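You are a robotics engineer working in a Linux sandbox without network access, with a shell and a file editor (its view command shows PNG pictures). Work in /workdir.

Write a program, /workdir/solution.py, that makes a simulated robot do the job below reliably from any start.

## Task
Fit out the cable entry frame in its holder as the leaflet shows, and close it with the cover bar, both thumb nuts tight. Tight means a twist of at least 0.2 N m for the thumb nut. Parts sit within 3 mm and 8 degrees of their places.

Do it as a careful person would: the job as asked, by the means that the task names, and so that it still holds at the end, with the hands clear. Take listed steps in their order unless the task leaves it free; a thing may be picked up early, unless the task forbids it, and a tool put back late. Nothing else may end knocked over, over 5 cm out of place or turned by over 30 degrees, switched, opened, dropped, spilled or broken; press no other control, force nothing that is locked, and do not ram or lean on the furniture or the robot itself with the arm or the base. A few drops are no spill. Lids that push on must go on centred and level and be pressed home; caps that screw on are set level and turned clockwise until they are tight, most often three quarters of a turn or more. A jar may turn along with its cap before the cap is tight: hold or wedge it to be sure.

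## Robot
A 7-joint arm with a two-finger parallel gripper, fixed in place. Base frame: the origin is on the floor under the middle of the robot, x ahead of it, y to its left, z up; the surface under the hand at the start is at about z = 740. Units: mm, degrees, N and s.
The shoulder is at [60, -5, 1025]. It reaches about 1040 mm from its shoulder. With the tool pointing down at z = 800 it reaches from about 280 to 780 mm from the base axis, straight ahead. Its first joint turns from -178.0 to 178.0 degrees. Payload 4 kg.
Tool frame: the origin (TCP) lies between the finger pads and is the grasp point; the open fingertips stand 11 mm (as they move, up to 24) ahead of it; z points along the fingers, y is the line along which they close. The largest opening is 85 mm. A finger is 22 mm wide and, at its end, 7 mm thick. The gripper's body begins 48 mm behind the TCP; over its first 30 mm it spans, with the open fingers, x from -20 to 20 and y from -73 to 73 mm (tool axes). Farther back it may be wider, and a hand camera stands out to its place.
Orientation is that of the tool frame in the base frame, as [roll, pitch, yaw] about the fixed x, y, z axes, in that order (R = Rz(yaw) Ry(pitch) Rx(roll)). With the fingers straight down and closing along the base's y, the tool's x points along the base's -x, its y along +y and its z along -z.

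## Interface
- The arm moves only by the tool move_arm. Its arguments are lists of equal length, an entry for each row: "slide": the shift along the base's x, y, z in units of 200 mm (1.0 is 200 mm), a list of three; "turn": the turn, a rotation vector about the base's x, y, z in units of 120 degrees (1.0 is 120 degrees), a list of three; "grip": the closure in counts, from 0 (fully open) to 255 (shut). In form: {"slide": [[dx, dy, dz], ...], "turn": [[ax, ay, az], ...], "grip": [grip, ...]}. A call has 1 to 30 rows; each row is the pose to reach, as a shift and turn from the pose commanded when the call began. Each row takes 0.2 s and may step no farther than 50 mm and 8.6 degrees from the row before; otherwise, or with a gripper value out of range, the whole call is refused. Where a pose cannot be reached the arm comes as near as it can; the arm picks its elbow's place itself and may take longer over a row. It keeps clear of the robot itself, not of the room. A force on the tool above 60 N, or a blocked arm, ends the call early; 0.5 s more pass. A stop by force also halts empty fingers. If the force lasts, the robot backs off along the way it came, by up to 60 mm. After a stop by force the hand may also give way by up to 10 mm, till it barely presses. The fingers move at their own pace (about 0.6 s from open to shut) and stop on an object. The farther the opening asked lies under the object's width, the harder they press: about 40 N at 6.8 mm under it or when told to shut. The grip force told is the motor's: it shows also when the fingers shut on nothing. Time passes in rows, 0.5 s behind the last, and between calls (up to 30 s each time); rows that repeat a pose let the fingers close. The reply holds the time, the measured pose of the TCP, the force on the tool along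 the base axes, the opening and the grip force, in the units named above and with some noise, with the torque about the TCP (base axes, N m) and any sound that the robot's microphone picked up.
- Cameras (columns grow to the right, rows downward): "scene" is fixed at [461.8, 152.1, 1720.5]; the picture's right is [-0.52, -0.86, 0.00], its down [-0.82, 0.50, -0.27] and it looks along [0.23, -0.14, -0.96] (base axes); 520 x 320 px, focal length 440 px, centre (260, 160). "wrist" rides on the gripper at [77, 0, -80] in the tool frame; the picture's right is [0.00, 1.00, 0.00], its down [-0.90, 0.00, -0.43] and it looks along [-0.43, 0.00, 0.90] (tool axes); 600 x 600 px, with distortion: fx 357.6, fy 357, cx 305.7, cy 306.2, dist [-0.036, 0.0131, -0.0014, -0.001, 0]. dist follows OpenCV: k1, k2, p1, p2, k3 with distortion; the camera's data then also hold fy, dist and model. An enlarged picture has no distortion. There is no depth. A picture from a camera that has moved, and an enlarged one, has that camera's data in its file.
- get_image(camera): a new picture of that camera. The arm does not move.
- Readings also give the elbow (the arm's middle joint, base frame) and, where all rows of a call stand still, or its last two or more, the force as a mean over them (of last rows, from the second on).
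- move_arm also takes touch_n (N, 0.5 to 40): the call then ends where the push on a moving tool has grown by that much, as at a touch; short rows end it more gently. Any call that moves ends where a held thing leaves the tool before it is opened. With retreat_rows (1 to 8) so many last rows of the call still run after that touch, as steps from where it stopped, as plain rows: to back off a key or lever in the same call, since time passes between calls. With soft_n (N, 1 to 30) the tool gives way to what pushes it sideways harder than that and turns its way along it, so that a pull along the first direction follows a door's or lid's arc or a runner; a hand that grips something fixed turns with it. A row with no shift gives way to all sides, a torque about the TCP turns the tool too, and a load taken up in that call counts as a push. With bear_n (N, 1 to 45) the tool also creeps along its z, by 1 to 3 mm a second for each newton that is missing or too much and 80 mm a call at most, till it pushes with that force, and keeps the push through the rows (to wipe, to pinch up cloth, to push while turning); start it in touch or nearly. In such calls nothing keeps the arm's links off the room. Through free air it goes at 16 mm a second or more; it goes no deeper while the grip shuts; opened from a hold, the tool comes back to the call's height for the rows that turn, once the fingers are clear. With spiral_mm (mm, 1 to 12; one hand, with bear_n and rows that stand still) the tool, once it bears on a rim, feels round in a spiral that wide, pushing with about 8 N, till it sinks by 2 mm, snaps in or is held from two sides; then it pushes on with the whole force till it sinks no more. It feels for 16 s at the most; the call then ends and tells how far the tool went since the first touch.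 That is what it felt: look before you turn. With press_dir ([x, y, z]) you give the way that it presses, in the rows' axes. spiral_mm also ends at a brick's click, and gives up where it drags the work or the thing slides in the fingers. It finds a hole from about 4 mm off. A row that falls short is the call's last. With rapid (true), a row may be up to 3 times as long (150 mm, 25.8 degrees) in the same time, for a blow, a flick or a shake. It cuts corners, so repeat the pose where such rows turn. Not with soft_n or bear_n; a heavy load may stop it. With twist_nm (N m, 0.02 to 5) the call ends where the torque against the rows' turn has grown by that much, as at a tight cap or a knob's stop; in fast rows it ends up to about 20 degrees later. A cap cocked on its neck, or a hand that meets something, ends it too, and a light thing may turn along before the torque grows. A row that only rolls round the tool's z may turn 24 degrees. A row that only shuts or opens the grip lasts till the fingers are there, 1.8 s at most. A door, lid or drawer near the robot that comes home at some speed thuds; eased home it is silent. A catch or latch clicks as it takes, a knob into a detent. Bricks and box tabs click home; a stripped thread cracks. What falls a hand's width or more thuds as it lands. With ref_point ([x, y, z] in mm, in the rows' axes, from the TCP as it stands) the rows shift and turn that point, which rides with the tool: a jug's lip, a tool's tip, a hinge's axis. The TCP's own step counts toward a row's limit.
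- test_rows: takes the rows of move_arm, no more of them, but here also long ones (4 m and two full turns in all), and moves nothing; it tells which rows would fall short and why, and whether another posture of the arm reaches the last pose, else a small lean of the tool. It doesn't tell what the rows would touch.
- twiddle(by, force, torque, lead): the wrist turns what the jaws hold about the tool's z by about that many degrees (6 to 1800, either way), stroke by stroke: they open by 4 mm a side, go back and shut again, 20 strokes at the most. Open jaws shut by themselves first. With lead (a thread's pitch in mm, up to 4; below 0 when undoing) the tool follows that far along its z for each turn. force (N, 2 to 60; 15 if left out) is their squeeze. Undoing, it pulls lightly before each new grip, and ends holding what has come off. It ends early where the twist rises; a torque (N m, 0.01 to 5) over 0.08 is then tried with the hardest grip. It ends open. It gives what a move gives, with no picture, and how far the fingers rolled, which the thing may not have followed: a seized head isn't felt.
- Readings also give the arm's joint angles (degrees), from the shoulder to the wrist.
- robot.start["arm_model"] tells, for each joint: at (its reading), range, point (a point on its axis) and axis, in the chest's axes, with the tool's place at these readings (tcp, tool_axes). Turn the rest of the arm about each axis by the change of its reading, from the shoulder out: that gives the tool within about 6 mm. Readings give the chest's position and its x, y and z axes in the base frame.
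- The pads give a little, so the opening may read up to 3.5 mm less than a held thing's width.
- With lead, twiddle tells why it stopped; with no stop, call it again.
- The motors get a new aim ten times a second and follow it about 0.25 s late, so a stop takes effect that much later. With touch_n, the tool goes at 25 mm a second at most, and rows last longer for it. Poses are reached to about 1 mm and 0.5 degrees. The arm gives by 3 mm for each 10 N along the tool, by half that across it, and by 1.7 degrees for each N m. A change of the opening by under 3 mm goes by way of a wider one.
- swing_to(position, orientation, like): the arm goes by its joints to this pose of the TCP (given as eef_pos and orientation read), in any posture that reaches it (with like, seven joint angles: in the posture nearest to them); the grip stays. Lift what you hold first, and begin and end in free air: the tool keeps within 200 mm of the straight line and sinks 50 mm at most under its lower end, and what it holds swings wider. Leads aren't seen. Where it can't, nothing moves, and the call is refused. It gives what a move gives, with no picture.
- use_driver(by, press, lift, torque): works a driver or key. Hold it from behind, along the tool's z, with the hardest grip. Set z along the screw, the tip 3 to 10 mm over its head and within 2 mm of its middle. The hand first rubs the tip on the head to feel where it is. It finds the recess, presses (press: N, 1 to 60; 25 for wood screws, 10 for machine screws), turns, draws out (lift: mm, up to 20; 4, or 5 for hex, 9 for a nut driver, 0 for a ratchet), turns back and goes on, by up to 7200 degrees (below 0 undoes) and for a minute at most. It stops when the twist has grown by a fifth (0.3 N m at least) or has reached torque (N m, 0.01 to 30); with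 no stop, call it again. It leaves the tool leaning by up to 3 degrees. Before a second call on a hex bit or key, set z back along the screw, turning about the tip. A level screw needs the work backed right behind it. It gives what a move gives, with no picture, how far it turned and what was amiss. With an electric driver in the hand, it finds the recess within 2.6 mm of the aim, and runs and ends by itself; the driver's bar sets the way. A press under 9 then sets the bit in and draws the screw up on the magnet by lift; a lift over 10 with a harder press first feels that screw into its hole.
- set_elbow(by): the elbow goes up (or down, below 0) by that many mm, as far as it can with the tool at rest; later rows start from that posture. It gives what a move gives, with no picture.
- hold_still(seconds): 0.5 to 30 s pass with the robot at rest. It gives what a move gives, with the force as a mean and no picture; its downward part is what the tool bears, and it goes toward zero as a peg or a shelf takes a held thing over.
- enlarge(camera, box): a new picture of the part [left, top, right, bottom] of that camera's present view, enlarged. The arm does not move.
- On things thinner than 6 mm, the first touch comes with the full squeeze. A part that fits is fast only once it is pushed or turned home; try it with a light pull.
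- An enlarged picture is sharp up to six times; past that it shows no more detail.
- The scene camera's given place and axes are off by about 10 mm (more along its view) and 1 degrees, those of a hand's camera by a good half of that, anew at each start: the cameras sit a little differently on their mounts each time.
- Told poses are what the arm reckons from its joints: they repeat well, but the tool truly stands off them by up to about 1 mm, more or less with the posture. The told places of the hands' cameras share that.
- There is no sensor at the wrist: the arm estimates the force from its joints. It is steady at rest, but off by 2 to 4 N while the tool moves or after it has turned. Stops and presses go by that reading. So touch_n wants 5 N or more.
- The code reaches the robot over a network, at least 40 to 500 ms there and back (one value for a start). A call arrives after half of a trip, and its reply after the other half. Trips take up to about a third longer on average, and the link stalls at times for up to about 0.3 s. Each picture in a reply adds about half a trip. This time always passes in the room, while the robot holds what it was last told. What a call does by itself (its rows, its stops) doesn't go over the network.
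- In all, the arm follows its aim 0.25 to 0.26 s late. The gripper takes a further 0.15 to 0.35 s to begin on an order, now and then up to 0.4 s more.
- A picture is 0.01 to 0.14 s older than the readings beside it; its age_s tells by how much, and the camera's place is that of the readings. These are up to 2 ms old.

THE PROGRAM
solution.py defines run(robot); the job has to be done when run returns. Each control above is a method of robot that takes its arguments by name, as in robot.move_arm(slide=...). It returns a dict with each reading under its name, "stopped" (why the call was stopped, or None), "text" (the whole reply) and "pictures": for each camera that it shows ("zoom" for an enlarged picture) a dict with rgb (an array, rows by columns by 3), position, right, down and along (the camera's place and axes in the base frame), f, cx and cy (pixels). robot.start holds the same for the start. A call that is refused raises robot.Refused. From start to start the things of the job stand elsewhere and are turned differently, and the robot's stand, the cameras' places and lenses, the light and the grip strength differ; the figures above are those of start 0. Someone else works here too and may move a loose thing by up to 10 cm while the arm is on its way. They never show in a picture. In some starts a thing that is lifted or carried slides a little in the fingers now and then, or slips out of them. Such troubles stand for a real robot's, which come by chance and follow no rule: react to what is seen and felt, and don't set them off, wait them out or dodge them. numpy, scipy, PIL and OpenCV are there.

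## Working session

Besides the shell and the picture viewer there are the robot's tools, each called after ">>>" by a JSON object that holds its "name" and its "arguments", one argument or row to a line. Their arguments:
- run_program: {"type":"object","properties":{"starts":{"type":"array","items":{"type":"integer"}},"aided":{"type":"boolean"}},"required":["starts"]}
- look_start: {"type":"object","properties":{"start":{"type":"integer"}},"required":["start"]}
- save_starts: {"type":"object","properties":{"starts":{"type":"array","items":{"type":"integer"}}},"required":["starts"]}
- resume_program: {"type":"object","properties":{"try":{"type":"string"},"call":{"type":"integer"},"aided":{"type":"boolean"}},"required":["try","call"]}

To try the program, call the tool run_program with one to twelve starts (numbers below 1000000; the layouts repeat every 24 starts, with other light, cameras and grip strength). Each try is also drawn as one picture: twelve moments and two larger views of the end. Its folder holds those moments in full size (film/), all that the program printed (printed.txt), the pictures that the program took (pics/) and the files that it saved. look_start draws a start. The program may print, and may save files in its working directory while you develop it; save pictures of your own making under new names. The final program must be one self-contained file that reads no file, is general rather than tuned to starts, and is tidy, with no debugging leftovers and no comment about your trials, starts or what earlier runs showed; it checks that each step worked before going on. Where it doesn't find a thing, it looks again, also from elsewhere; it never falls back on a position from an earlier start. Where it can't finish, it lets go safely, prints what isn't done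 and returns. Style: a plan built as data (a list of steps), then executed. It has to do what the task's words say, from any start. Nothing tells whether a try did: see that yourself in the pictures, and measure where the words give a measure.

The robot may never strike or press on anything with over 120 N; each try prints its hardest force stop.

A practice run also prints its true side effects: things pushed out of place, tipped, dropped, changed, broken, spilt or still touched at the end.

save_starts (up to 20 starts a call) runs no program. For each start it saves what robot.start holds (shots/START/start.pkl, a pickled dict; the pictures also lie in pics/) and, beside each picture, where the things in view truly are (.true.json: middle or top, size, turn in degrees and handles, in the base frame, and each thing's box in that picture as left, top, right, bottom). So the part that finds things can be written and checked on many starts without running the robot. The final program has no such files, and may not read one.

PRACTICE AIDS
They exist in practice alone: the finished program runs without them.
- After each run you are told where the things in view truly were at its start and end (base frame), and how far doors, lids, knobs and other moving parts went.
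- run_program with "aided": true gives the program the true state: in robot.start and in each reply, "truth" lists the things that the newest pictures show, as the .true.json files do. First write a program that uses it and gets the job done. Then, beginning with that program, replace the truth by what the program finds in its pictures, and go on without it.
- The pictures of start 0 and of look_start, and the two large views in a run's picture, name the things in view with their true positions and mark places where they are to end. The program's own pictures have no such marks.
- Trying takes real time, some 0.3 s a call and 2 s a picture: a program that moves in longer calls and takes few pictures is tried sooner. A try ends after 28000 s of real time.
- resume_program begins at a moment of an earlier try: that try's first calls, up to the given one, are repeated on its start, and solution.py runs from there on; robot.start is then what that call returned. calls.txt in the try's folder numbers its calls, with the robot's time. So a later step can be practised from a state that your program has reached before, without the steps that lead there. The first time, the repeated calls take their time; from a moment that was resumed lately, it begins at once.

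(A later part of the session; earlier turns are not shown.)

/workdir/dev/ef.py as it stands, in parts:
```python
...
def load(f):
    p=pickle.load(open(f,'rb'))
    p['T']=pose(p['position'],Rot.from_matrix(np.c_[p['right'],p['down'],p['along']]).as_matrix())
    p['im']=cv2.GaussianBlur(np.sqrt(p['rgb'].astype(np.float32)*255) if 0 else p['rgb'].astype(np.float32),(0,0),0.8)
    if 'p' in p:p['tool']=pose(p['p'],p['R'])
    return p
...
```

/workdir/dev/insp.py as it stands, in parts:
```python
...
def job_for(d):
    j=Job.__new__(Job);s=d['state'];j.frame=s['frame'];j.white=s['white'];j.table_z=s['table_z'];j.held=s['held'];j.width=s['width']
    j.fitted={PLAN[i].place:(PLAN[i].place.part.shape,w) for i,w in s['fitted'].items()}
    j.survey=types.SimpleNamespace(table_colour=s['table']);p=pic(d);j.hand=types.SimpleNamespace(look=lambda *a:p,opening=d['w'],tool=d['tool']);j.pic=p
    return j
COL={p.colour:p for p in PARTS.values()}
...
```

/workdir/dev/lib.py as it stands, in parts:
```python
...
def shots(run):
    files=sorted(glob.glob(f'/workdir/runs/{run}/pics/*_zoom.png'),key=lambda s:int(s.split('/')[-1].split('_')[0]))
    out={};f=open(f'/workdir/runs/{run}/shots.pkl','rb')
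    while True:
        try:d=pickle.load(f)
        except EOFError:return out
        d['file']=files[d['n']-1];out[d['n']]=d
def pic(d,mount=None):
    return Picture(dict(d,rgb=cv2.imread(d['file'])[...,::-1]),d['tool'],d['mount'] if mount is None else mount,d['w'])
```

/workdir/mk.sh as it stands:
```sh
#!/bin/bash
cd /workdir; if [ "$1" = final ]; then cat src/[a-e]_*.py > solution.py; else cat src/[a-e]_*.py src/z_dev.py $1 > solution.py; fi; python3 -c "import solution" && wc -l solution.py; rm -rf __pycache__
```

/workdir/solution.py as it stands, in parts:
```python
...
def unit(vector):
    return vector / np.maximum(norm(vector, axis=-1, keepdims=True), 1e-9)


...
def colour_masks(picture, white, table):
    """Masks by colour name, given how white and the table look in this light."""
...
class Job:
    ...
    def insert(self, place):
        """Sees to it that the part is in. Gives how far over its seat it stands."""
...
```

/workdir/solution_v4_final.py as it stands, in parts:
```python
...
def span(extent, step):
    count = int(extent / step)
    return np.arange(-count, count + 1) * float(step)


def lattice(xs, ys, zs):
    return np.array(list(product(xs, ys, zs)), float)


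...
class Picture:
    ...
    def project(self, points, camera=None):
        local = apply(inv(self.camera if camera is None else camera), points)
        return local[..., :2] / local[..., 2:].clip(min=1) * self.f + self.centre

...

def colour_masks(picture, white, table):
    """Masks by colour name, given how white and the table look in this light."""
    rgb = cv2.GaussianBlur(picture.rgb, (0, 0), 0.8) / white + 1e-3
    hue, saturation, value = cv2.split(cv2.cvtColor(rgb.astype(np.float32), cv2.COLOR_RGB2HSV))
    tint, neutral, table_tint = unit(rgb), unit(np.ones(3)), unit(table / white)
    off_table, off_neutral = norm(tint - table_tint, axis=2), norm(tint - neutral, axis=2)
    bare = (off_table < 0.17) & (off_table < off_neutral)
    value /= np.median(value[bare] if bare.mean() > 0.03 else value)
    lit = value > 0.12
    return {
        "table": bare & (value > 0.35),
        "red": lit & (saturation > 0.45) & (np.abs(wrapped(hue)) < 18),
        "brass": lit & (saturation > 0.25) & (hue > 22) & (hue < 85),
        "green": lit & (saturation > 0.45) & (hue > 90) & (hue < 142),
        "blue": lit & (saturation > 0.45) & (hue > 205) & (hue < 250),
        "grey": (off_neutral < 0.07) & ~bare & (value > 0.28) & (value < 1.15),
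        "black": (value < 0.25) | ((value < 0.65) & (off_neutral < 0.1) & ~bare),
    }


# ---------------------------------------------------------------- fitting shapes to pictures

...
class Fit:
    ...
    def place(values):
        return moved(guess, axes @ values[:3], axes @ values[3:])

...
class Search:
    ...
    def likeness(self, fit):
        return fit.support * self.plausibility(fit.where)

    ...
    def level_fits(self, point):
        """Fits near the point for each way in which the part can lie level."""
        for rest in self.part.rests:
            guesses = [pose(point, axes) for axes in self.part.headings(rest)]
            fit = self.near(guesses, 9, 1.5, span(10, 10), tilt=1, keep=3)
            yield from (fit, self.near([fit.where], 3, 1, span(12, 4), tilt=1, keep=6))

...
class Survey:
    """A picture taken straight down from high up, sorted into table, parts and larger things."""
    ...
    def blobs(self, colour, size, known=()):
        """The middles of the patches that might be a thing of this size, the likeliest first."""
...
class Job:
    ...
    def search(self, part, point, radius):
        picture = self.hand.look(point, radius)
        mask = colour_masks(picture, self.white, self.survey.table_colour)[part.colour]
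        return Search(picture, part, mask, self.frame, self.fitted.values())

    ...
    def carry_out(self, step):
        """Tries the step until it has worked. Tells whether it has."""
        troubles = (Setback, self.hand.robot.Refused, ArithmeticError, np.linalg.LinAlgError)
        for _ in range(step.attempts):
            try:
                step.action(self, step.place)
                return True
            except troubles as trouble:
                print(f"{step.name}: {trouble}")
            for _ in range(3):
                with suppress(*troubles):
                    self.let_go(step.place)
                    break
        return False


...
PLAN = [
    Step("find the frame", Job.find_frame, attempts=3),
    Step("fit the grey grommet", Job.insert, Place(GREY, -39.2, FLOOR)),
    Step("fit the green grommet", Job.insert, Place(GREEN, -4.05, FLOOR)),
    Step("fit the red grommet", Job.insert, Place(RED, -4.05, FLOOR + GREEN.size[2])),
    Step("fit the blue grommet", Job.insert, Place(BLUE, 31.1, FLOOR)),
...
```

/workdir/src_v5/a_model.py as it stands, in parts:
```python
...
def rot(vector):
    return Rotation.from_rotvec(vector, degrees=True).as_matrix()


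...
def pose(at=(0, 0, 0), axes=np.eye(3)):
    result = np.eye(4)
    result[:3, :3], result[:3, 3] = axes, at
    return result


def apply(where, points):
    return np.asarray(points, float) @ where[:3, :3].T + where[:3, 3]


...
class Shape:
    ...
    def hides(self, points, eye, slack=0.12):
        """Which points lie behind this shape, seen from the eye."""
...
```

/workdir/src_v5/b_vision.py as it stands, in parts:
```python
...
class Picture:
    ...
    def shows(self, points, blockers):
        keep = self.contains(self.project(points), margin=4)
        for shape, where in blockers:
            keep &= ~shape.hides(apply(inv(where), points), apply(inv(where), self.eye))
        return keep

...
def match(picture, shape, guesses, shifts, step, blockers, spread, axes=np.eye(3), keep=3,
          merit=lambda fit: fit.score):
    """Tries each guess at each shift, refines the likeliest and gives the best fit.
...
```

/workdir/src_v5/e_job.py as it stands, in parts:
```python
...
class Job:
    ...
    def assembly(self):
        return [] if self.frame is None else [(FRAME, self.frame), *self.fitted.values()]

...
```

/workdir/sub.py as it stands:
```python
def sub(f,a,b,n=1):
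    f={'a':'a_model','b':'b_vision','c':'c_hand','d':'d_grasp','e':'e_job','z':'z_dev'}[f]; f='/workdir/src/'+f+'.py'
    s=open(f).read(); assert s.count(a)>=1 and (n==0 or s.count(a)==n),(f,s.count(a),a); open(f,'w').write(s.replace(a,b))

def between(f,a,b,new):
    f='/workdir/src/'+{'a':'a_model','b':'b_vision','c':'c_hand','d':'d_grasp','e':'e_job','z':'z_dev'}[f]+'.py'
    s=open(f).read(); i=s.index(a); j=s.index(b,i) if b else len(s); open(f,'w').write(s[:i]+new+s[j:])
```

View /tmp/m1.png

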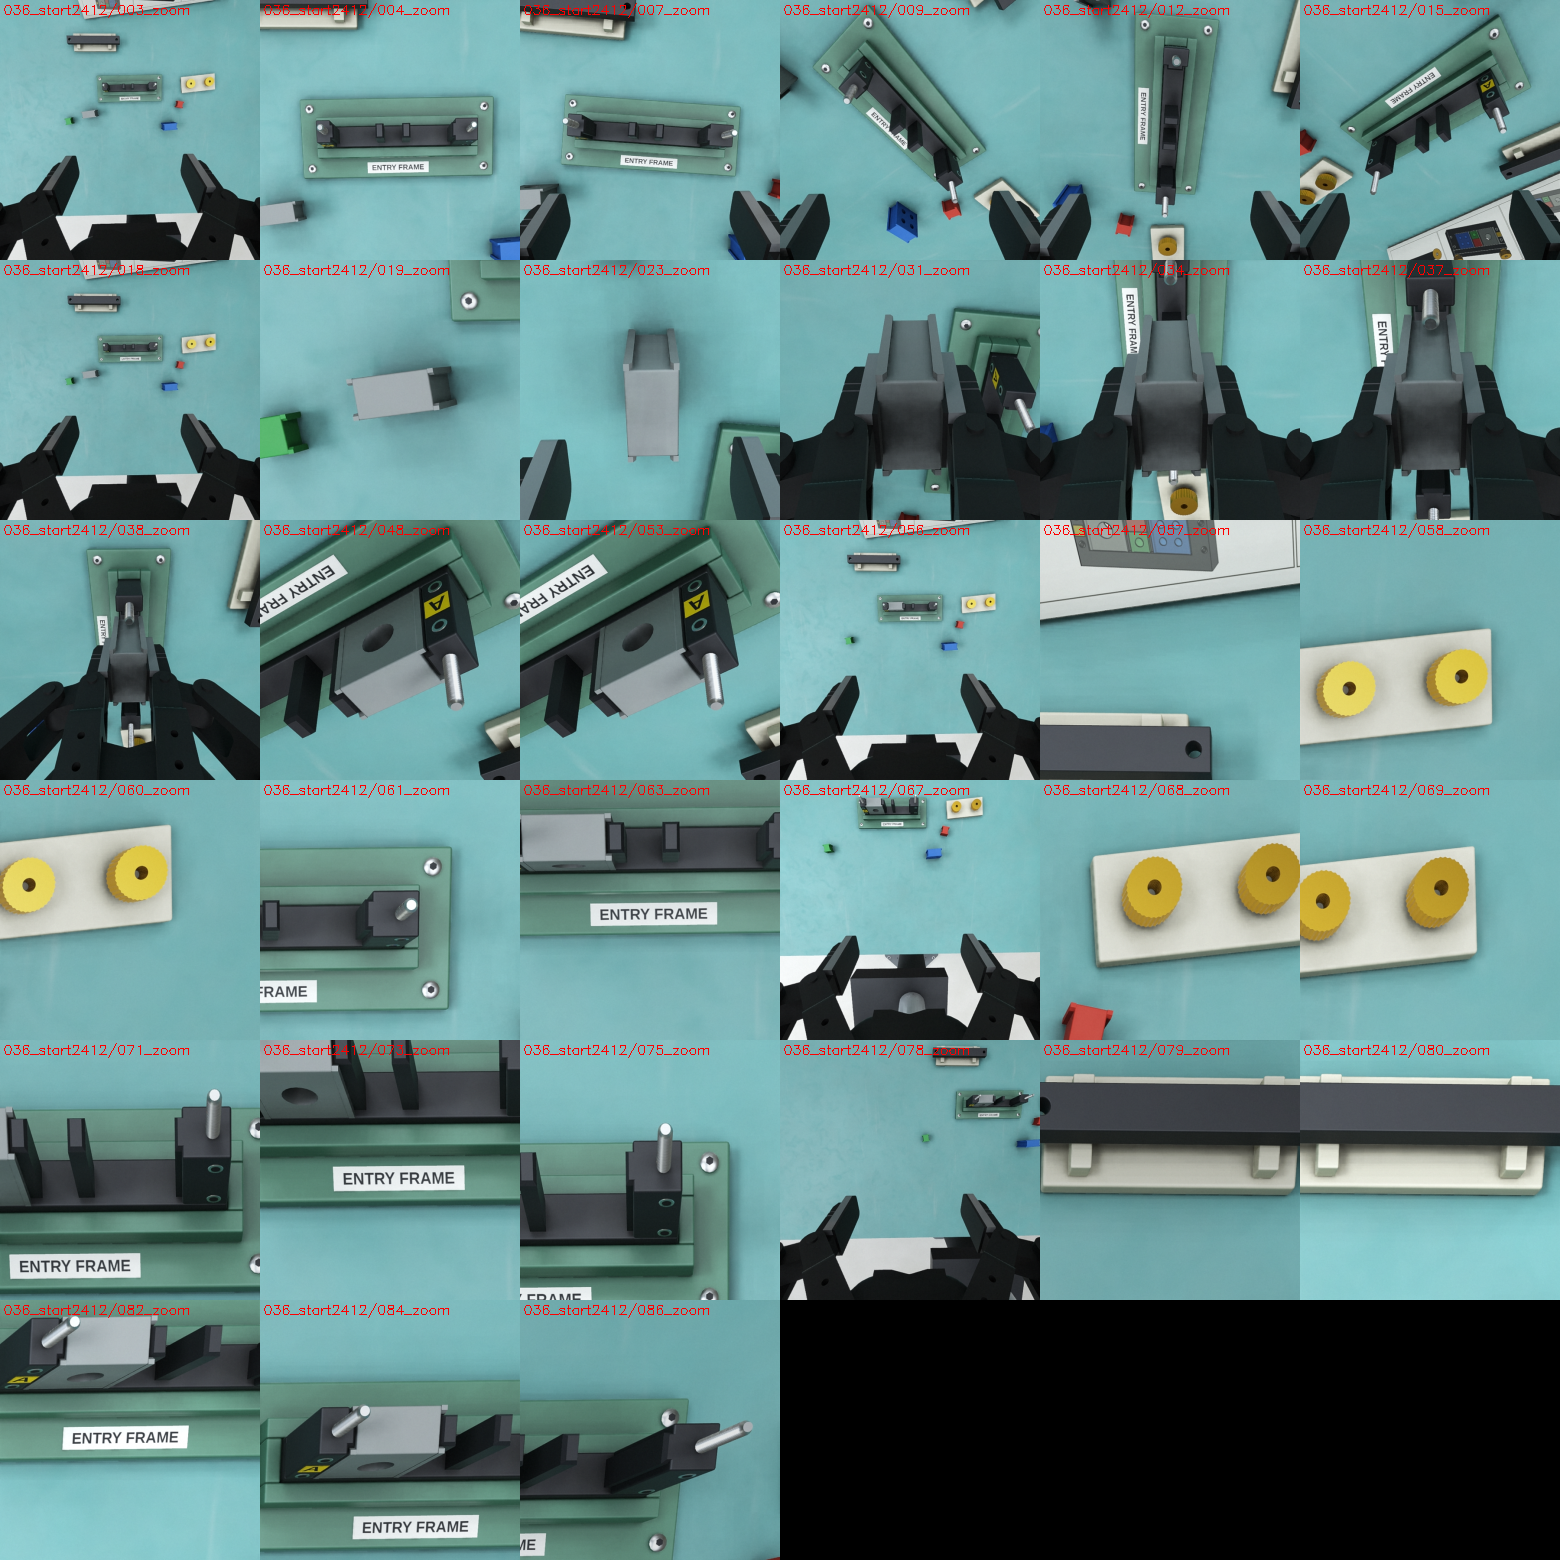

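```bash
cd /workdir && cat dev/seat.py | head -40; cat dev/st.py | head -40; cat > /tmp/c.py <<'E'
import sys; sys.path.insert(0,'/workdir')
from solution import *
from PIL import Image
d='runs/036_start2412/pics/'
L=lambda n: np.array(Image.open(d+'%03d_zoom.png'%n).convert('RGB'),np.float32)
class P: pass
s=L(18); table=np.median(s[:380].reshape(-1,3),axis=0)
f=L(15); reg=f[150:260,200:330].reshape(-1,3); white=np.percentile(reg[reg[:,0]>150],60,axis=0)
print(table,white,norm(unit(table/white)-unit(np.ones(3))))
out=[]
for n in (48,53,19,23):
    p=P(); p.rgb=L(n); m=colour_masks(p,white,table)
    rgb=p.rgb/white; t=unit(rgb); ot=norm(t-unit(table/white),axis=2); on=norm(t-unit(np.ones(3)),axis=2); bare=(ot<.17)&(ot<on)
    v=rgb.max(2)/np.median(rgb.max(2)[bare])
    if n==48:
        for y,x in ((360,330),(310,220),(520,300),(100,300)): print(p.rgb[y,x],'on %.3f ot %.3f v %.2f'%(on[y,x],ot[y,x],v[y,x]))
    o=p.rgb.copy(); o[m['grey']]=(255,0,255); out.append(cv2.resize(o,(350,350)))
Image.fromarray(np.uint8(np.hstack(out))).save('/tmp/m1.png')
E
python3 /tmp/c.py; rm -rf __pycache__
```

```text
__name__='x'
exec(open('/workdir/dev/insp.py').read())
import collections
A=collections.defaultdict(list);_l=Search.likeness;L=[]
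Search.likeness=lambda s,f:(L.append((_l(s,f),f.support)),L[-1][0])[1]
for run in sys.argv[1:]:
    S=shots(run)
    for l in open(f'/workdir/runs/{run}/log.txt'):
        m=re.match(r'FIT f\d+ p(\d+) (height_over) (\w+) sup \S+ lik (\S+)',l)
        if not m: continue
        d=S[int(m[1])];j=job_for(d);pl=PLAN[d['state']['step']].place;j.face=lambda*a:None;L.clear()
        h=j.height_over(pl);seat=(j.frame@pl.seat)[:3,3]
        T=[np.array(x['centre'])-seat for x in d['truth'].get(pl.part.name,[])];T=[t for t in T if norm(t[:2])<4 and abs(t[2])<40]
        A[m[3],bool(T)].append(round(L[0][0],2))
        if (h is None)!=(not T) or (T and abs(h-T[0][2])>1.5): print(run,m[1],m[3],L[0],h,T)
for k in sorted(A):print(k,*sorted(A[k]))


def _restored(robot):
    job=Job(_Robot(robot)); _S['job']=job
    job.hand.mount=np.array([[-0.003813463535869128, -0.9018544904523594, -0.4320230729333513, 81.98380325346109], [0.9999744510347502, -0.006051224340214255, 0.0038052544901663182, -4.6572474864335405], [-0.006046054383738952, -0.4319975239916308, 0.901854525126691, -86.3987203382], [0.0, 0.0, 0.0, 1.0]]); job.frame=np.array([[0.001784968784986848, 0.9999984069419496, 0.0, 690.1613228201957], [-0.9999984069419496, 0.001784968784986848, 0.0, 49.73507848063773], [0.0, 0.0, 1.0, 739.9510841582083], [0.0, 0.0, 0.0, 1.0]]); job.white=np.array([245.4090576171875, 241.57786560058594, 227.9831085205078]); job.table_z=739.9510841582083
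    for i,w in {1: [[0.001784968784986848, 0.9999984069419496, 0.0, 690.0913520438241], [-0.9999984069419496, 0.001784968784986848, 0.0, 88.93501603276216], [0.0, 0.0, 1.0, 784.8510841582083], [0.0, 0.0, 0.0, 1.0]], 2: [[0.001784968784986848, 0.9999984069419496, 0.0, 690.1540936966164], [-0.9999984069419496, 0.001784968784986848, 0.0, 53.78507202875263], [0.0, 0.0, 1.0, 774.3510841582083], [0.0, 0.0, 0.0, 1.0]], 3: [[0.001784968784986848, 0.9999984069419496, 0.0, 690.1540936966164], [-0.9999984069419496, 0.001784968784986848, 0.0, 53.78507202875263], [0.0, 0.0, 1.0, 795.3510841582083], [0.0, 0.0, 0.0, 1.0]], 4: [[0.001784968784986848, 0.9999984069419496, 0.0, 690.2168353494087], [-0.9999984069419496, 0.001784968784986848, 0.0, 18.635128024743096], [0.0, 0.0, 1.0, 784.8510841582083], [0.0, 0.0, 0.0, 1.0]], 5: [[0.001784968784986848, 0.9999984069419496, 0.0, 690.1613228201957], [-0.9999984069419496, 0.001784968784986848, 0.0, 49.73507848063773], [0.0, 0.0, 1.0, 811.2510841582084], [0.0, 0.0, 0.0, 1.0]]}.items(): job.fitted[PLAN[i].place]=(PLAN[i].place.part.shape,np.array(w)); job.begun.add(PLAN[i].place)
    return job
[119. 175. 177.] [223. 229. 229.] 0.15899983812607857
[144. 153. 158.] on 0.027 ot 0.136 v 1.16
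[77. 94. 92.] on 0.075 ot 0.086 v 0.69
[118. 179. 183.] on 0.173 ot 0.015 v 1.35
[31. 61. 47.] on 0.250 ot 0.138 v 0.45
```

View /tmp/m1.png

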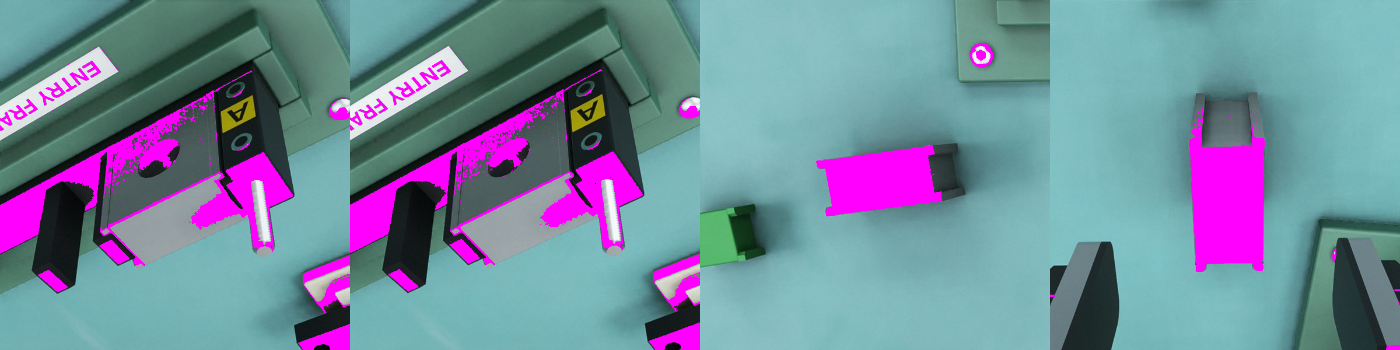

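```bash
cd /workdir && cat dev/insp.py; ls -d runs/*/shots.pkl | cut -d/ -f2 | cut -d_ -f1 | uniq -c | paste -sd' '; nproc; cat runs/036_start2412/pics/048_zoom.json
```

```text
# offline: re-run inspect on recorded pictures
exec(open('/workdir/dev/lib.py').read())
import re,types
cv2.setNumThreads(1)
def job_for(d):
    j=Job.__new__(Job);s=d['state'];j.frame=s['frame'];j.white=s['white'];j.table_z=s['table_z'];j.held=s['held'];j.width=s['width']
    j.fitted={PLAN[i].place:(PLAN[i].place.part.shape,w) for i,w in s['fitted'].items()}
    j.survey=types.SimpleNamespace(table_colour=s['table']);p=pic(d);j.hand=types.SimpleNamespace(look=lambda *a:p,opening=d['w'],tool=d['tool']);j.pic=p
    return j
COL={p.colour:p for p in PARTS.values()}
if __name__=='__main__':
    ims=[];N=0
    for spec in sys.argv[1:]:
        run,*only=spec.split(':');S=shots(run);prev=None
        for l in open(f'/workdir/runs/{run}/log.txt'):
            m=re.match(r'FIT f\d+ p(\d+) inspect\S*(?: [\d.]+\))? (\w+) sup \S+ lik (\S+)',l)
            if not m or (only and m[1] not in only and m[2] not in only): continue
            d=S[int(m[1])];j=job_for(d);part=COL[m[2]];t=time.time();pt=d['args'][0];N+=1
            h=[prev[1]] if prev and prev[0]==int(m[1])-1 and prev[1] is not None and j.pic.eye[2]<1100 else []
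            w=j.inspect(part,h[0][:3,3] if h else pt,*h);t=time.time()-t;prev=(int(m[1]),w)
            bl=[j.pic.gripper]+j.assembly();T=d['truth'].get(part.name,[])
            if w is None: print(run,m[1],m[2],'old',m[3],'None %.0fs'%t,[int(norm(pt-x['centre'])) for x in T],flush=True);continue
            f=refine(j.pic,part.shape,w,bl,[1e-3]*6,reach=.5)
            x=min(T,key=lambda x:norm(w[:3,3]-x['centre'])) if T else dict(centre=0,tilt=0);tl=angle(w[:3,2],Z)
            te=abs(tl-x['tilt']) if part.round else abs(abs(wrapped(tl,0,180))-abs(wrapped(x['tilt'],0,180)))
            if only or te>4 or norm(w[:3,3]-x['centre'])>(3 if h else 5):
                ims.append(draw(f,part.shape,bl))
                print(run,m[1],m[2],'h'*len(h),'old',m[3],'new %.2f'%j.search(part,0,0).likeness(f),'%.0fs'%t,(w[:3,3]-x['centre']).round(),'tilt %.0f'%tl,x['tilt'],flush=True)
    print(N,'looked at')
    if ims:sheet(ims[:16],4)
      2 010       2 011      12 016       1 018       4 019       6 022       6 023       8 024      10 025       8 026       8 035
2
{"position": [565.5, 164.3, 957.6], "right": [0.5228, 0.8524, 0.0029], "down": [0.599, -0.3698, 0.7103], "along": [0.6065, -0.3696, -0.7039], "f": 1240.3, "cx": 319.4, "cy": 440.3, "age_s": 0.103}
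```

```bash
cd /workdir && cat dev/lib.py | head -30; cat > dev/col0.py <<'E'
__name__='x'
exec(open('/workdir/dev/insp.py').read())
import glob,pickle
out=[];seen=set()
for f in sorted(glob.glob('/workdir/runs/0[23]*/shots.pkl')+glob.glob('/workdir/runs/01[69]*/shots.pkl'),reverse=True):
    run=f.split('/')[-2];st=run.split('start')[1]
    if st in seen: continue
    try: S=shots(run)
    except Exception as e: print(run,e);continue
    if len(S)<8: continue
    seen.add(st)
    kinds={}
    for l in open(f'/workdir/runs/{run}/log.txt'):
        m=re.match(r'FIT f\d+ p(\d+) (height_over|inspect)\S*(?: [\d.]+\))? (\w+) sup (\S+) lik (\S+)',l)
        if m: kinds[int(m[1])]=(m[2],m[3],float(m[4]),float(m[5]))
    for n,k in kinds.items():
        d=S[n]
        try: j=job_for(d)
        except Exception as e: print(run,n,repr(e));break
        p=j.pic;part=COL[k[1]]
        u,v=np.meshgrid(np.arange(3,600,6),np.arange(3,600,6))
        far=p.eye+900*np.stack([(u-p.centre[0])/p.f,(v-p.centre[1])/p.f,np.ones(u.shape)],-1).reshape(-1,3)@p.camera[:3,:3].T
        reg=None
        T=d['truth'].get(part.name,[])
        if T:
            x=min(T,key=lambda x:norm(d['args'][0]-x['centre']))
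            if norm(d['args'][0]-x['centre'])<25 and x['tilt']<3:
                w=pose(x['centre'],rot(x['yaw']*Z))
                reg=part.shape.hides(apply(inv(w),far),apply(inv(w),p.eye),1)
                pts=p.eye+(far-p.eye)*(apply(inv(p.camera),w[:3,3])[2]-8)/900
                reg=(reg&p.shows(pts,[p.gripper]+j.assembly())).reshape(100,100)
        out.append(dict(run=run,n=n,kind=k,rgb=cv2.GaussianBlur(p.rgb,(0,0),.8)[3::6,3::6].copy(),white=j.white,table=j.survey.table_colour,reg=reg,z=p.eye[2]))
pickle.dump(out,open('/workdir/dev/col.pkl','wb'));print(len(out),len(seen))
E
time python3 dev/col0.py
```

```text
import pickle,glob,time,sys
exec(''.join(open(f).read() for f in sorted(glob.glob('/workdir/src/[a-e]_*.py'))))
np.set_printoptions(precision=2,suppress=True,linewidth=170)
def draw(fit,shape,bl=(),size=400):
    p=fit.picture;im=cv2.resize(np.uint8(p.rgb[...,::-1]),(size,size),interpolation=cv2.INTER_AREA)
    P,_,_=p.outline(shape,fit.where,bl)
    for u in p.project(apply(fit.where,P)):cv2.circle(im,tuple(np.int32(np.rint(((u+.5)*size/600-.5)*8))),6,(255,0,255),-1,cv2.LINE_AA,3)
    cv2.putText(im,'%.2f'%fit.support,(3,14),0,.5,(0,0,255),1)
    return im
def sheet(ims,n,f='/workdir/pics/m1.png'):
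    ims=list(ims)
    while len(ims)%n:ims.append(ims[0]*0)
    cv2.imwrite(f,np.vstack([np.hstack(ims[i:i+n]) for i in range(0,len(ims),n)]))
def told(d): return pose(d['position'],Rotation.from_matrix(np.c_[d['right'],d['down'],d['along']]).as_matrix())
M0=pose([77,0,-81],rot(-25.47*Y)@rot(90*Z))
def loadp(f,mount):
    d=pickle.load(open(f,'rb'));p=Picture(d,pose(d['p'],told(d)[:3,:3]@M0[:3,:3].T),mount,d['w']);p.d=d;return p
PARTS={p.name:p for p in(GREY,BLUE,GREEN,RED,BAR,NUT)}
def shots(run):
    files=sorted(glob.glob(f'/workdir/runs/{run}/pics/*_zoom.png'),key=lambda s:int(s.split('/')[-1].split('_')[0]))
    out={};f=open(f'/workdir/runs/{run}/shots.pkl','rb')
    while True:
        try:d=pickle.load(f)
        except EOFError:return out
        d['file']=files[d['n']-1];out[d['n']]=d
def pic(d,mount=None):
    return Picture(dict(d,rgb=cv2.imread(d['file'])[...,::-1]),d['tool'],d['mount'] if mount is None else mount,d['w'])
2044 54
real	2m21.240s
user	2m14.898s
sys	0m4.032s
```

```bash
cd /workdir && ls -la dev/col.pkl && cmp solution.py runs/036_start2400/solution.py && cat > dev/col1.py <<'E'
exec(open('/workdir/dev/lib.py').read())
import collections
D=pickle.load(open('/workdir/dev/col.pkl','rb'))
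def feats(d,ref):
    rgb=d['rgb']/d['white']+1e-3
    h,s,v=cv2.split(cv2.cvtColor(rgb.astype(np.float32),cv2.COLOR_RGB2HSV))
    t,n,tt=unit(rgb),unit(np.ones(3)),unit(d['table']/d['white'])
    ot,on=norm(t-tt,axis=2),norm(t-n,axis=2);bare=(ot<.17)&(ot<on)
    r={'old':lambda:np.median(v[bare] if bare.mean()>.03 else v),'p80':lambda:np.percentile(v[bare] if bare.mean()>.03 else v,80),'p90':lambda:np.percentile(v[bare] if bare.mean()>.03 else v,90),'fix':lambda:(d['table']/d['white']).max()}[ref]()
    a=(t-n)@(tt-n)/norm(tt-n)**2
    return dict(h=h,s=s,v=v/r,ot=ot,on=on,bare=bare,a=a,perp=norm(t-n-a[...,None]*(tt-n),axis=2),gap=norm(tt-n))
q=lambda x:' '.join('%.2f'%v for v in np.percentile(x,[0,2,10,50,90,98,100]))
if __name__=='__main__':
    print('gap',q([feats(d,'fix')['gap'] for d in D]))
    for col in ('grey','black'):
        for ref in ('old','p80','p90','fix'):
            A=collections.defaultdict(list)
            for d in D:
                if d['kind'][1]==col and d['reg'] is not None and d['reg'].sum()>60:
                    f=feats(d,ref);A[d['kind'][0]].append(np.percentile(f['v'][d['reg']],[20,85]))
            for k in A: print(col,ref,k[:6],len(A[k]),'v20',q(np.array(A[k])[:,0]),'| v85',q(np.array(A[k])[:,1]))
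    A=collections.defaultdict(list)
    for d in D:
        if d['kind'][1]=='grey' and d['reg'] is not None and d['reg'].sum()>60:
            f=feats(d,'old')
            for n in ('on','a','perp'): A[d['kind'][0][:6],n].append(np.percentile(f[n][d['reg']],[20,80]))
    for k in A: print(k,q(np.array(A[k])[:,0]),'|',q(np.array(A[k])[:,1]))
    A=collections.defaultdict(list)
    class P: pass
    _g=cv2.GaussianBlur;cv2.GaussianBlur=lambda a,*b:a
    for d in D:
        if d['reg'] is not None and d['reg'].sum()>60:
            p=P();p.rgb=d['rgb'];A[d['kind'][1],d['kind'][0][:6]].append(colour_masks(p,d['white'],d['table'])[d['kind'][1]][d['reg']].mean())
    for k in sorted(A): print('fill',k,len(A[k]),q(A[k]))
E
python3 dev/col1.py
```

```text
-rw-r--r-- 1 agent agent 261773760 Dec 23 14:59 dev/col.pkl
gap 0.12 0.12 0.13 0.15 0.17 0.18 0.18
grey old inspec 143 v20 0.29 0.31 0.35 0.54 0.86 0.96 0.98 | v85 0.72 0.75 0.82 0.92 0.95 0.99 1.00
grey old height 51 v20 0.38 0.40 0.48 0.61 0.72 0.79 0.87 | v85 0.96 0.96 0.99 1.06 1.18 1.21 1.23
grey p80 inspec 143 v20 0.28 0.30 0.33 0.50 0.82 0.91 0.92 | v85 0.66 0.68 0.76 0.88 0.92 0.93 0.94
grey p80 height 51 v20 0.32 0.32 0.39 0.52 0.59 0.70 0.70 | v85 0.80 0.81 0.84 0.89 0.91 0.94 0.94
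grey p90 inspec 143 v20 0.28 0.29 0.33 0.49 0.81 0.91 0.91 | v85 0.63 0.66 0.74 0.87 0.91 0.93 0.93
grey p90 height 51 v20 0.32 0.32 0.39 0.51 0.58 0.67 0.69 | v85 0.78 0.79 0.83 0.87 0.90 0.91 0.92
grey fix inspec 143 v20 0.23 0.29 0.33 0.48 0.82 0.97 1.05 | v85 0.57 0.59 0.69 0.88 1.00 1.07 1.11
grey fix height 51 v20 0.30 0.30 0.36 0.49 0.60 0.63 0.64 | v85 0.69 0.71 0.77 0.85 0.92 0.97 0.97
black old inspec 182 v20 0.17 0.19 0.28 0.34 0.44 0.52 0.56 | v85 0.31 0.34 0.36 0.43 0.51 0.60 0.65
black old height 41 v20 0.17 0.19 0.21 0.24 0.28 0.28 0.29 | v85 0.26 0.28 0.29 0.34 0.37 0.39 0.39
black p80 inspec 182 v20 0.17 0.18 0.26 0.33 0.43 0.50 0.55 | v85 0.29 0.32 0.34 0.42 0.49 0.57 0.63
black p80 height 41 v20 0.17 0.18 0.20 0.23 0.26 0.27 0.28 | v85 0.24 0.26 0.28 0.33 0.36 0.37 0.38
black p90 inspec 182 v20 0.17 0.18 0.26 0.33 0.42 0.50 0.55 | v85 0.28 0.32 0.34 0.41 0.48 0.56 0.62
black p90 height 41 v20 0.17 0.17 0.19 0.23 0.26 0.27 0.27 | v85 0.24 0.25 0.27 0.32 0.36 0.37 0.37
black fix inspec 182 v20 0.16 0.20 0.24 0.34 0.46 0.53 0.60 | v85 0.26 0.29 0.33 0.43 0.51 0.59 0.66
black fix height 41 v20 0.16 0.16 0.18 0.22 0.25 0.27 0.27 | v85 0.21 0.22 0.26 0.32 0.35 0.38 0.41
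('inspec', 'on') 0.00 0.00 0.01 0.01 0.02 0.03 0.04 | 0.01 0.01 0.02 0.04 0.08 0.09 0.11
('inspec', 'a') -0.24 -0.17 -0.13 -0.02 0.11 0.17 0.19 | -0.10 -0.05 0.04 0.25 0.45 0.56 0.65
('inspec', 'perp') 0.00 0.00 0.00 0.01 0.02 0.02 0.03 | 0.00 0.00 0.01 0.02 0.03 0.04 0.04
('height', 'on') 0.00 0.01 0.01 0.01 0.03 0.04 0.04 | 0.02 0.02 0.03 0.04 0.06 0.07 0.07
('height', 'a') -0.20 -0.18 -0.14 -0.00 0.11 0.16 0.19 | -0.04 -0.01 0.05 0.19 0.39 0.44 0.44
('height', 'perp') 0.00 0.00 0.00 0.01 0.02 0.02 0.03 | 0.01 0.01 0.01 0.02 0.04 0.04 0.05
fill ('black', 'height') 41 0.95 0.96 0.97 0.98 0.99 1.00 1.00
fill ('black', 'inspec') 182 0.84 0.95 0.97 0.99 1.00 1.00 1.00
fill ('blue', 'height') 49 1.00 1.00 1.00 1.00 1.00 1.00 1.00
fill ('blue', 'inspec') 126 0.97 0.98 0.99 1.00 1.00 1.00 1.00
fill ('brass', 'height') 345 0.83 0.87 0.95 0.99 1.00 1.00 1.00
fill ('brass', 'inspec') 270 0.44 0.91 0.96 0.99 1.00 1.00 1.00
fill ('green', 'height') 48 0.96 0.98 0.99 1.00 1.00 1.00 1.00
fill ('green', 'inspec') 149 0.66 0.92 0.98 1.00 1.00 1.00 1.00
fill ('grey', 'height') 51 0.63 0.64 0.72 0.96 0.99 0.99 0.99
fill ('grey', 'inspec') 143 0.57 0.69 0.73 0.95 1.00 1.00 1.00
fill ('red', 'height') 47 0.98 0.98 0.99 1.00 1.00 1.00 1.00
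fill ('red', 'inspec') 141 0.75 0.91 0.97 1.00 1.00 1.00 1.00
```

```bash
cd /workdir && python3 - <<'E'
from sub import *
import glob
k=[f for f in glob.glob('src/[a-e]_*.py') if 'def colour_masks' in open(f).read()][0][4]
sub(k,'''    value /= np.median(value[bare] if bare.mean() > 0.03 else value)
''','''    value /= np.percentile(value[bare] if bare.mean() > 0.03 else value, 85)  # the table, not the darker holder
''')
sub(k,'(value > 0.28) & (value < 1.15)','(value > 0.26) & (value < 1.08)')
sub(k,'lit = value > 0.12','lit = value > 0.11')
sub(k,'bare & (value > 0.35)','bare & (value > 0.33)')
sub(k,'(value < 0.25) |','(value < 0.24) |')
E
cat > dev/col2.py <<'E'
__name__='x'
exec(open('/workdir/dev/insp.py').read())
import collections,glob
src=open('/workdir/solution_v4_final.py').read();new=colour_masks
exec(src[src.index('def colour_masks'):src.index('# ---------------------------------------------------------------- fitting')]);old=colour_masks
q=lambda x:' '.join('%.2f'%v for v in np.percentile(x,[0,2,10,50,90,98,100]))
D=pickle.load(open('/workdir/dev/col.pkl','rb'))
runs=sorted({d['run'] for d in D})
A=collections.defaultdict(list)
for d in D:
    if d['kind'][0][0]=='h': A[d['kind'][1],d['reg'] is not None].append(d['kind'][2])
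for k in sorted(A): print('seat support',k,len(A[k]),q(A[k]))
class P: pass
_g=cv2.GaussianBlur;cv2.GaussianBlur=lambda a,*b:a
A=collections.defaultdict(list)
for d in D:
    if d['reg'] is not None and d['reg'].sum()>60:
        p=P();p.rgb=d['rgb'];A[d['kind'][1],d['kind'][0][:6]].append(new(p,d['white'],d['table'])[d['kind'][1]][d['reg']].mean())
for k in sorted(A): print('fill',k,len(A[k]),q(A[k]))
cv2.GaussianBlur=_g
R=collections.Counter()
for run in runs:
    for n,d in shots(run).items():
        st=d['state']['step']
        if d['args'] or not st or PLAN[st].place is None: continue
        j=job_for(d);part=PLAN[st].place.part
        T=[j.pic.project(np.array(x['centre'])) for x in d['truth'].get(part.name,[]) if x['centre'][2]<772]
        if not T: continue
        r=[]
        for colour_masks in (old,new):
            b=Survey(j.pic,j.table_z,j.white,j.assembly()).blobs(part.colour,part.size,j.assembly())
            r.append(next((i for i,px in enumerate(b) if min(norm(px-t) for t in T)<14),9))
        R[part.colour,*r]+=1
print(sorted(R.items()))
E
time python3 dev/col2.py; ./mk.sh final; python3 /tmp/c.py; rm -rf __pycache__
```

```text
seat support ('black', False) 29 0.31 0.33 0.37 0.40 0.96 0.98 0.99
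seat support ('black', True) 41 0.86 0.88 0.89 0.93 0.96 0.97 0.99
seat support ('blue', False) 19 0.14 0.19 0.29 0.37 0.98 0.99 1.00
seat support ('blue', True) 49 0.62 0.63 0.93 0.97 0.99 1.00 1.00
seat support ('brass', False) 19 0.30 0.30 0.32 0.41 0.43 0.46 0.46
seat support ('brass', True) 345 0.41 0.98 0.99 0.99 1.00 1.00 1.00
seat support ('green', False) 19 0.23 0.23 0.25 0.36 0.96 0.98 0.98
seat support ('green', True) 48 0.86 0.89 0.91 0.97 0.99 1.00 1.00
seat support ('grey', False) 22 0.24 0.25 0.30 0.42 0.84 0.95 0.96
seat support ('grey', True) 51 0.81 0.82 0.88 0.93 0.98 0.99 0.99
seat support ('red', False) 50 0.31 0.35 0.40 0.46 0.78 0.96 1.00
seat support ('red', True) 47 0.86 0.92 0.94 0.97 0.99 1.00 1.00
fill ('black', 'height') 41 0.96 0.96 0.97 0.98 0.99 1.00 1.00
fill ('black', 'inspec') 182 0.87 0.95 0.97 0.99 1.00 1.00 1.00
fill ('blue', 'height') 49 1.00 1.00 1.00 1.00 1.00 1.00 1.00
fill ('blue', 'inspec') 126 0.97 0.98 0.99 1.00 1.00 1.00 1.00
fill ('brass', 'height') 345 0.84 0.89 0.96 0.99 1.00 1.00 1.00
fill ('brass', 'inspec') 270 0.44 0.91 0.96 0.99 1.00 1.00 1.00
fill ('green', 'height') 48 0.94 0.95 0.97 1.00 1.00 1.00 1.00
fill ('green', 'inspec') 149 0.66 0.92 0.98 1.00 1.00 1.00 1.00
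fill ('grey', 'height') 51 0.71 0.81 0.90 0.96 0.98 0.99 0.99
fill ('grey', 'inspec') 143 0.57 0.69 0.73 0.96 1.00 1.00 1.00
fill ('red', 'height') 47 0.98 0.99 0.99 1.00 1.00 1.00 1.00
fill ('red', 'inspec') 141 0.75 0.91 0.97 1.00 1.00 1.00 1.00
[(('black', 0, 0), 94), (('black', 9, 0), 1), (('black', 9, 9), 51), (('blue', 0, 0), 70), (('blue', 9, 9), 5), (('brass', 0, 0), 167), (('brass', 9, 9), 8), (('green', 0, 0), 92), (('grey', 0, 0), 80), (('grey', 1, 0), 1), (('red', 0, 0), 88)]
1388 solution.py
[119. 175. 177.] [223. 229. 229.] 0.15899983812607857
[144. 153. 158.] on 0.027 ot 0.136 v 1.16
[77. 94. 92.] on 0.075 ot 0.086 v 0.69
[118. 179. 183.] on 0.173 ot 0.015 v 1.35
[31. 61. 47.] on 0.250 ot 0.138 v 0.45
real	3m5.581s
user	2m26.945s
sys	0m16.271s
```

View /tmp/m1.png

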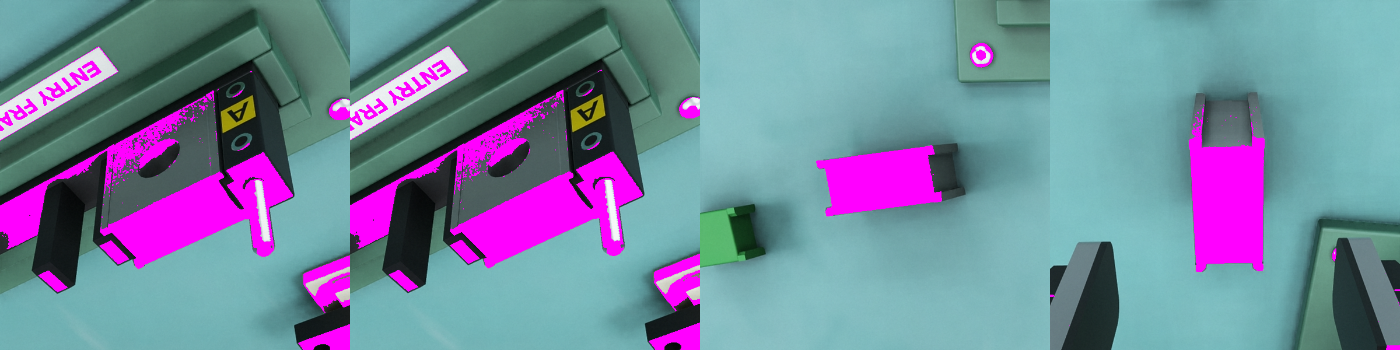

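```bash
cd /workdir && python3 - <<'E'
from sub import *
import glob
k=[f for f in glob.glob('src/[a-e]_*.py') if 'def colour_masks' in open(f).read()][0][4]
sub(k,'(off_neutral < 0.07)','(off_neutral < 0.085)')
sub('e','''np.linalg.LinAlgError)
        for _ in range(step.attempts):''','''np.linalg.LinAlgError)
        self.failed_grasps.clear()
        for _ in range(step.attempts):''')
E
cat > dev/col3.py <<'E'
__name__='x'
exec(open('/workdir/dev/insp.py').read())
import collections
src=open('/workdir/solution_v4_final.py').read();new=colour_masks
exec(src[src.index('def colour_masks'):src.index('# ---------------------------------------------------------------- fitting')]);old=colour_masks
q=lambda x:' '.join('%.2f'%v for v in np.percentile(x,[0,2,10,50,90,98,100]))
D=[dict(d,rgb=0) for d in pickle.load(open('/workdir/dev/col.pkl','rb')) if d['kind'][1]==sys.argv[1]]
A=collections.defaultdict(list);sh=cache(shots)
for e in D:
    d=sh(e['run'])[e['n']];j=job_for(d);part=COL[e['kind'][1]];pt=d['args'][0];r=[]
    dist=min([norm(pt-x['centre']) for x in d['truth'].get(part.name,[])],default=99)
    if e['kind'][0][0]=='h':
        pl=PLAN[d['state']['step']].place;there=dist<6
        for colour_masks in (old,new):
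            s=j.search(part,0,0)
            r.append(s.likeness(match(s.picture,part.shape,[j.frame@pl.seat],lattice(span(2,1),span(2,1),np.arange(-1,part.mouth-pl.foot-2)),1,s.blockers,[1,1,3,2,2,1],merit=s.merit)))
    else:
        there=dist<25
        if there and e['reg'] is None: continue
        colour_masks=new;s=j.search(part,0,0);f=max(s.level_fits(pt),key=s.merit)
        for colour_masks in (old,new): r.append(j.search(part,0,0).likeness(f))
    A[e['kind'][0][:6],bool(there)].append(r)
for k in sorted(A): a=np.array(A[k]);print(sys.argv[1],k,len(a),'old',q(a[:,0]),'| new',q(a[:,1]))
E
export OMP_NUM_THREADS=1 OPENBLAS_NUM_THREADS=1; (timeout 560 python3 dev/col3.py grey & timeout 560 python3 dev/col3.py black; wait)
```

```text
grey ('height', False) 20 old 0.01 0.02 0.03 0.09 0.26 0.79 0.81 | new 0.00 0.01 0.02 0.08 0.24 0.77 0.78
grey ('height', True) 53 old 0.81 0.83 0.89 0.94 0.98 0.99 0.99 | new 0.80 0.83 0.89 0.94 0.97 0.99 0.99
grey ('inspec', False) 6 old 0.26 0.26 0.27 0.36 0.99 1.00 1.00 | new 0.27 0.28 0.28 0.40 0.99 1.00 1.00
grey ('inspec', True) 143 old 0.64 0.79 0.89 0.97 1.00 1.00 1.00 | new 0.63 0.75 0.89 0.97 1.00 1.00 1.00
```

```bash
cd /workdir && ./mk.sh final && diff runs/036_start2400/solution.py solution.py; rm -rf src_v6; cp -r src src_v6
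```

```text
1389 solution.py
403,404c403,404
<     value /= np.median(value[bare] if bare.mean() > 0.03 else value)
<     lit = value > 0.12
---
>     value /= np.percentile(value[bare] if bare.mean() > 0.03 else value, 85)  # the table, not the darker holder
>     lit = value > 0.11
406c406
<         "table": bare & (value > 0.35),
---
>         "table": bare & (value > 0.33),
411,412c411,412
<         "grey": (off_neutral < 0.07) & ~bare & (value > 0.28) & (value < 1.15),
<         "black": (value < 0.25) | ((value < 0.65) & (off_neutral < 0.1) & ~bare),
---
>         "grey": (off_neutral < 0.085) & ~bare & (value > 0.26) & (value < 1.08),
>         "black": (value < 0.24) | ((value < 0.65) & (off_neutral < 0.1) & ~bare),
1326a1327
>         self.failed_grasps.clear()
```

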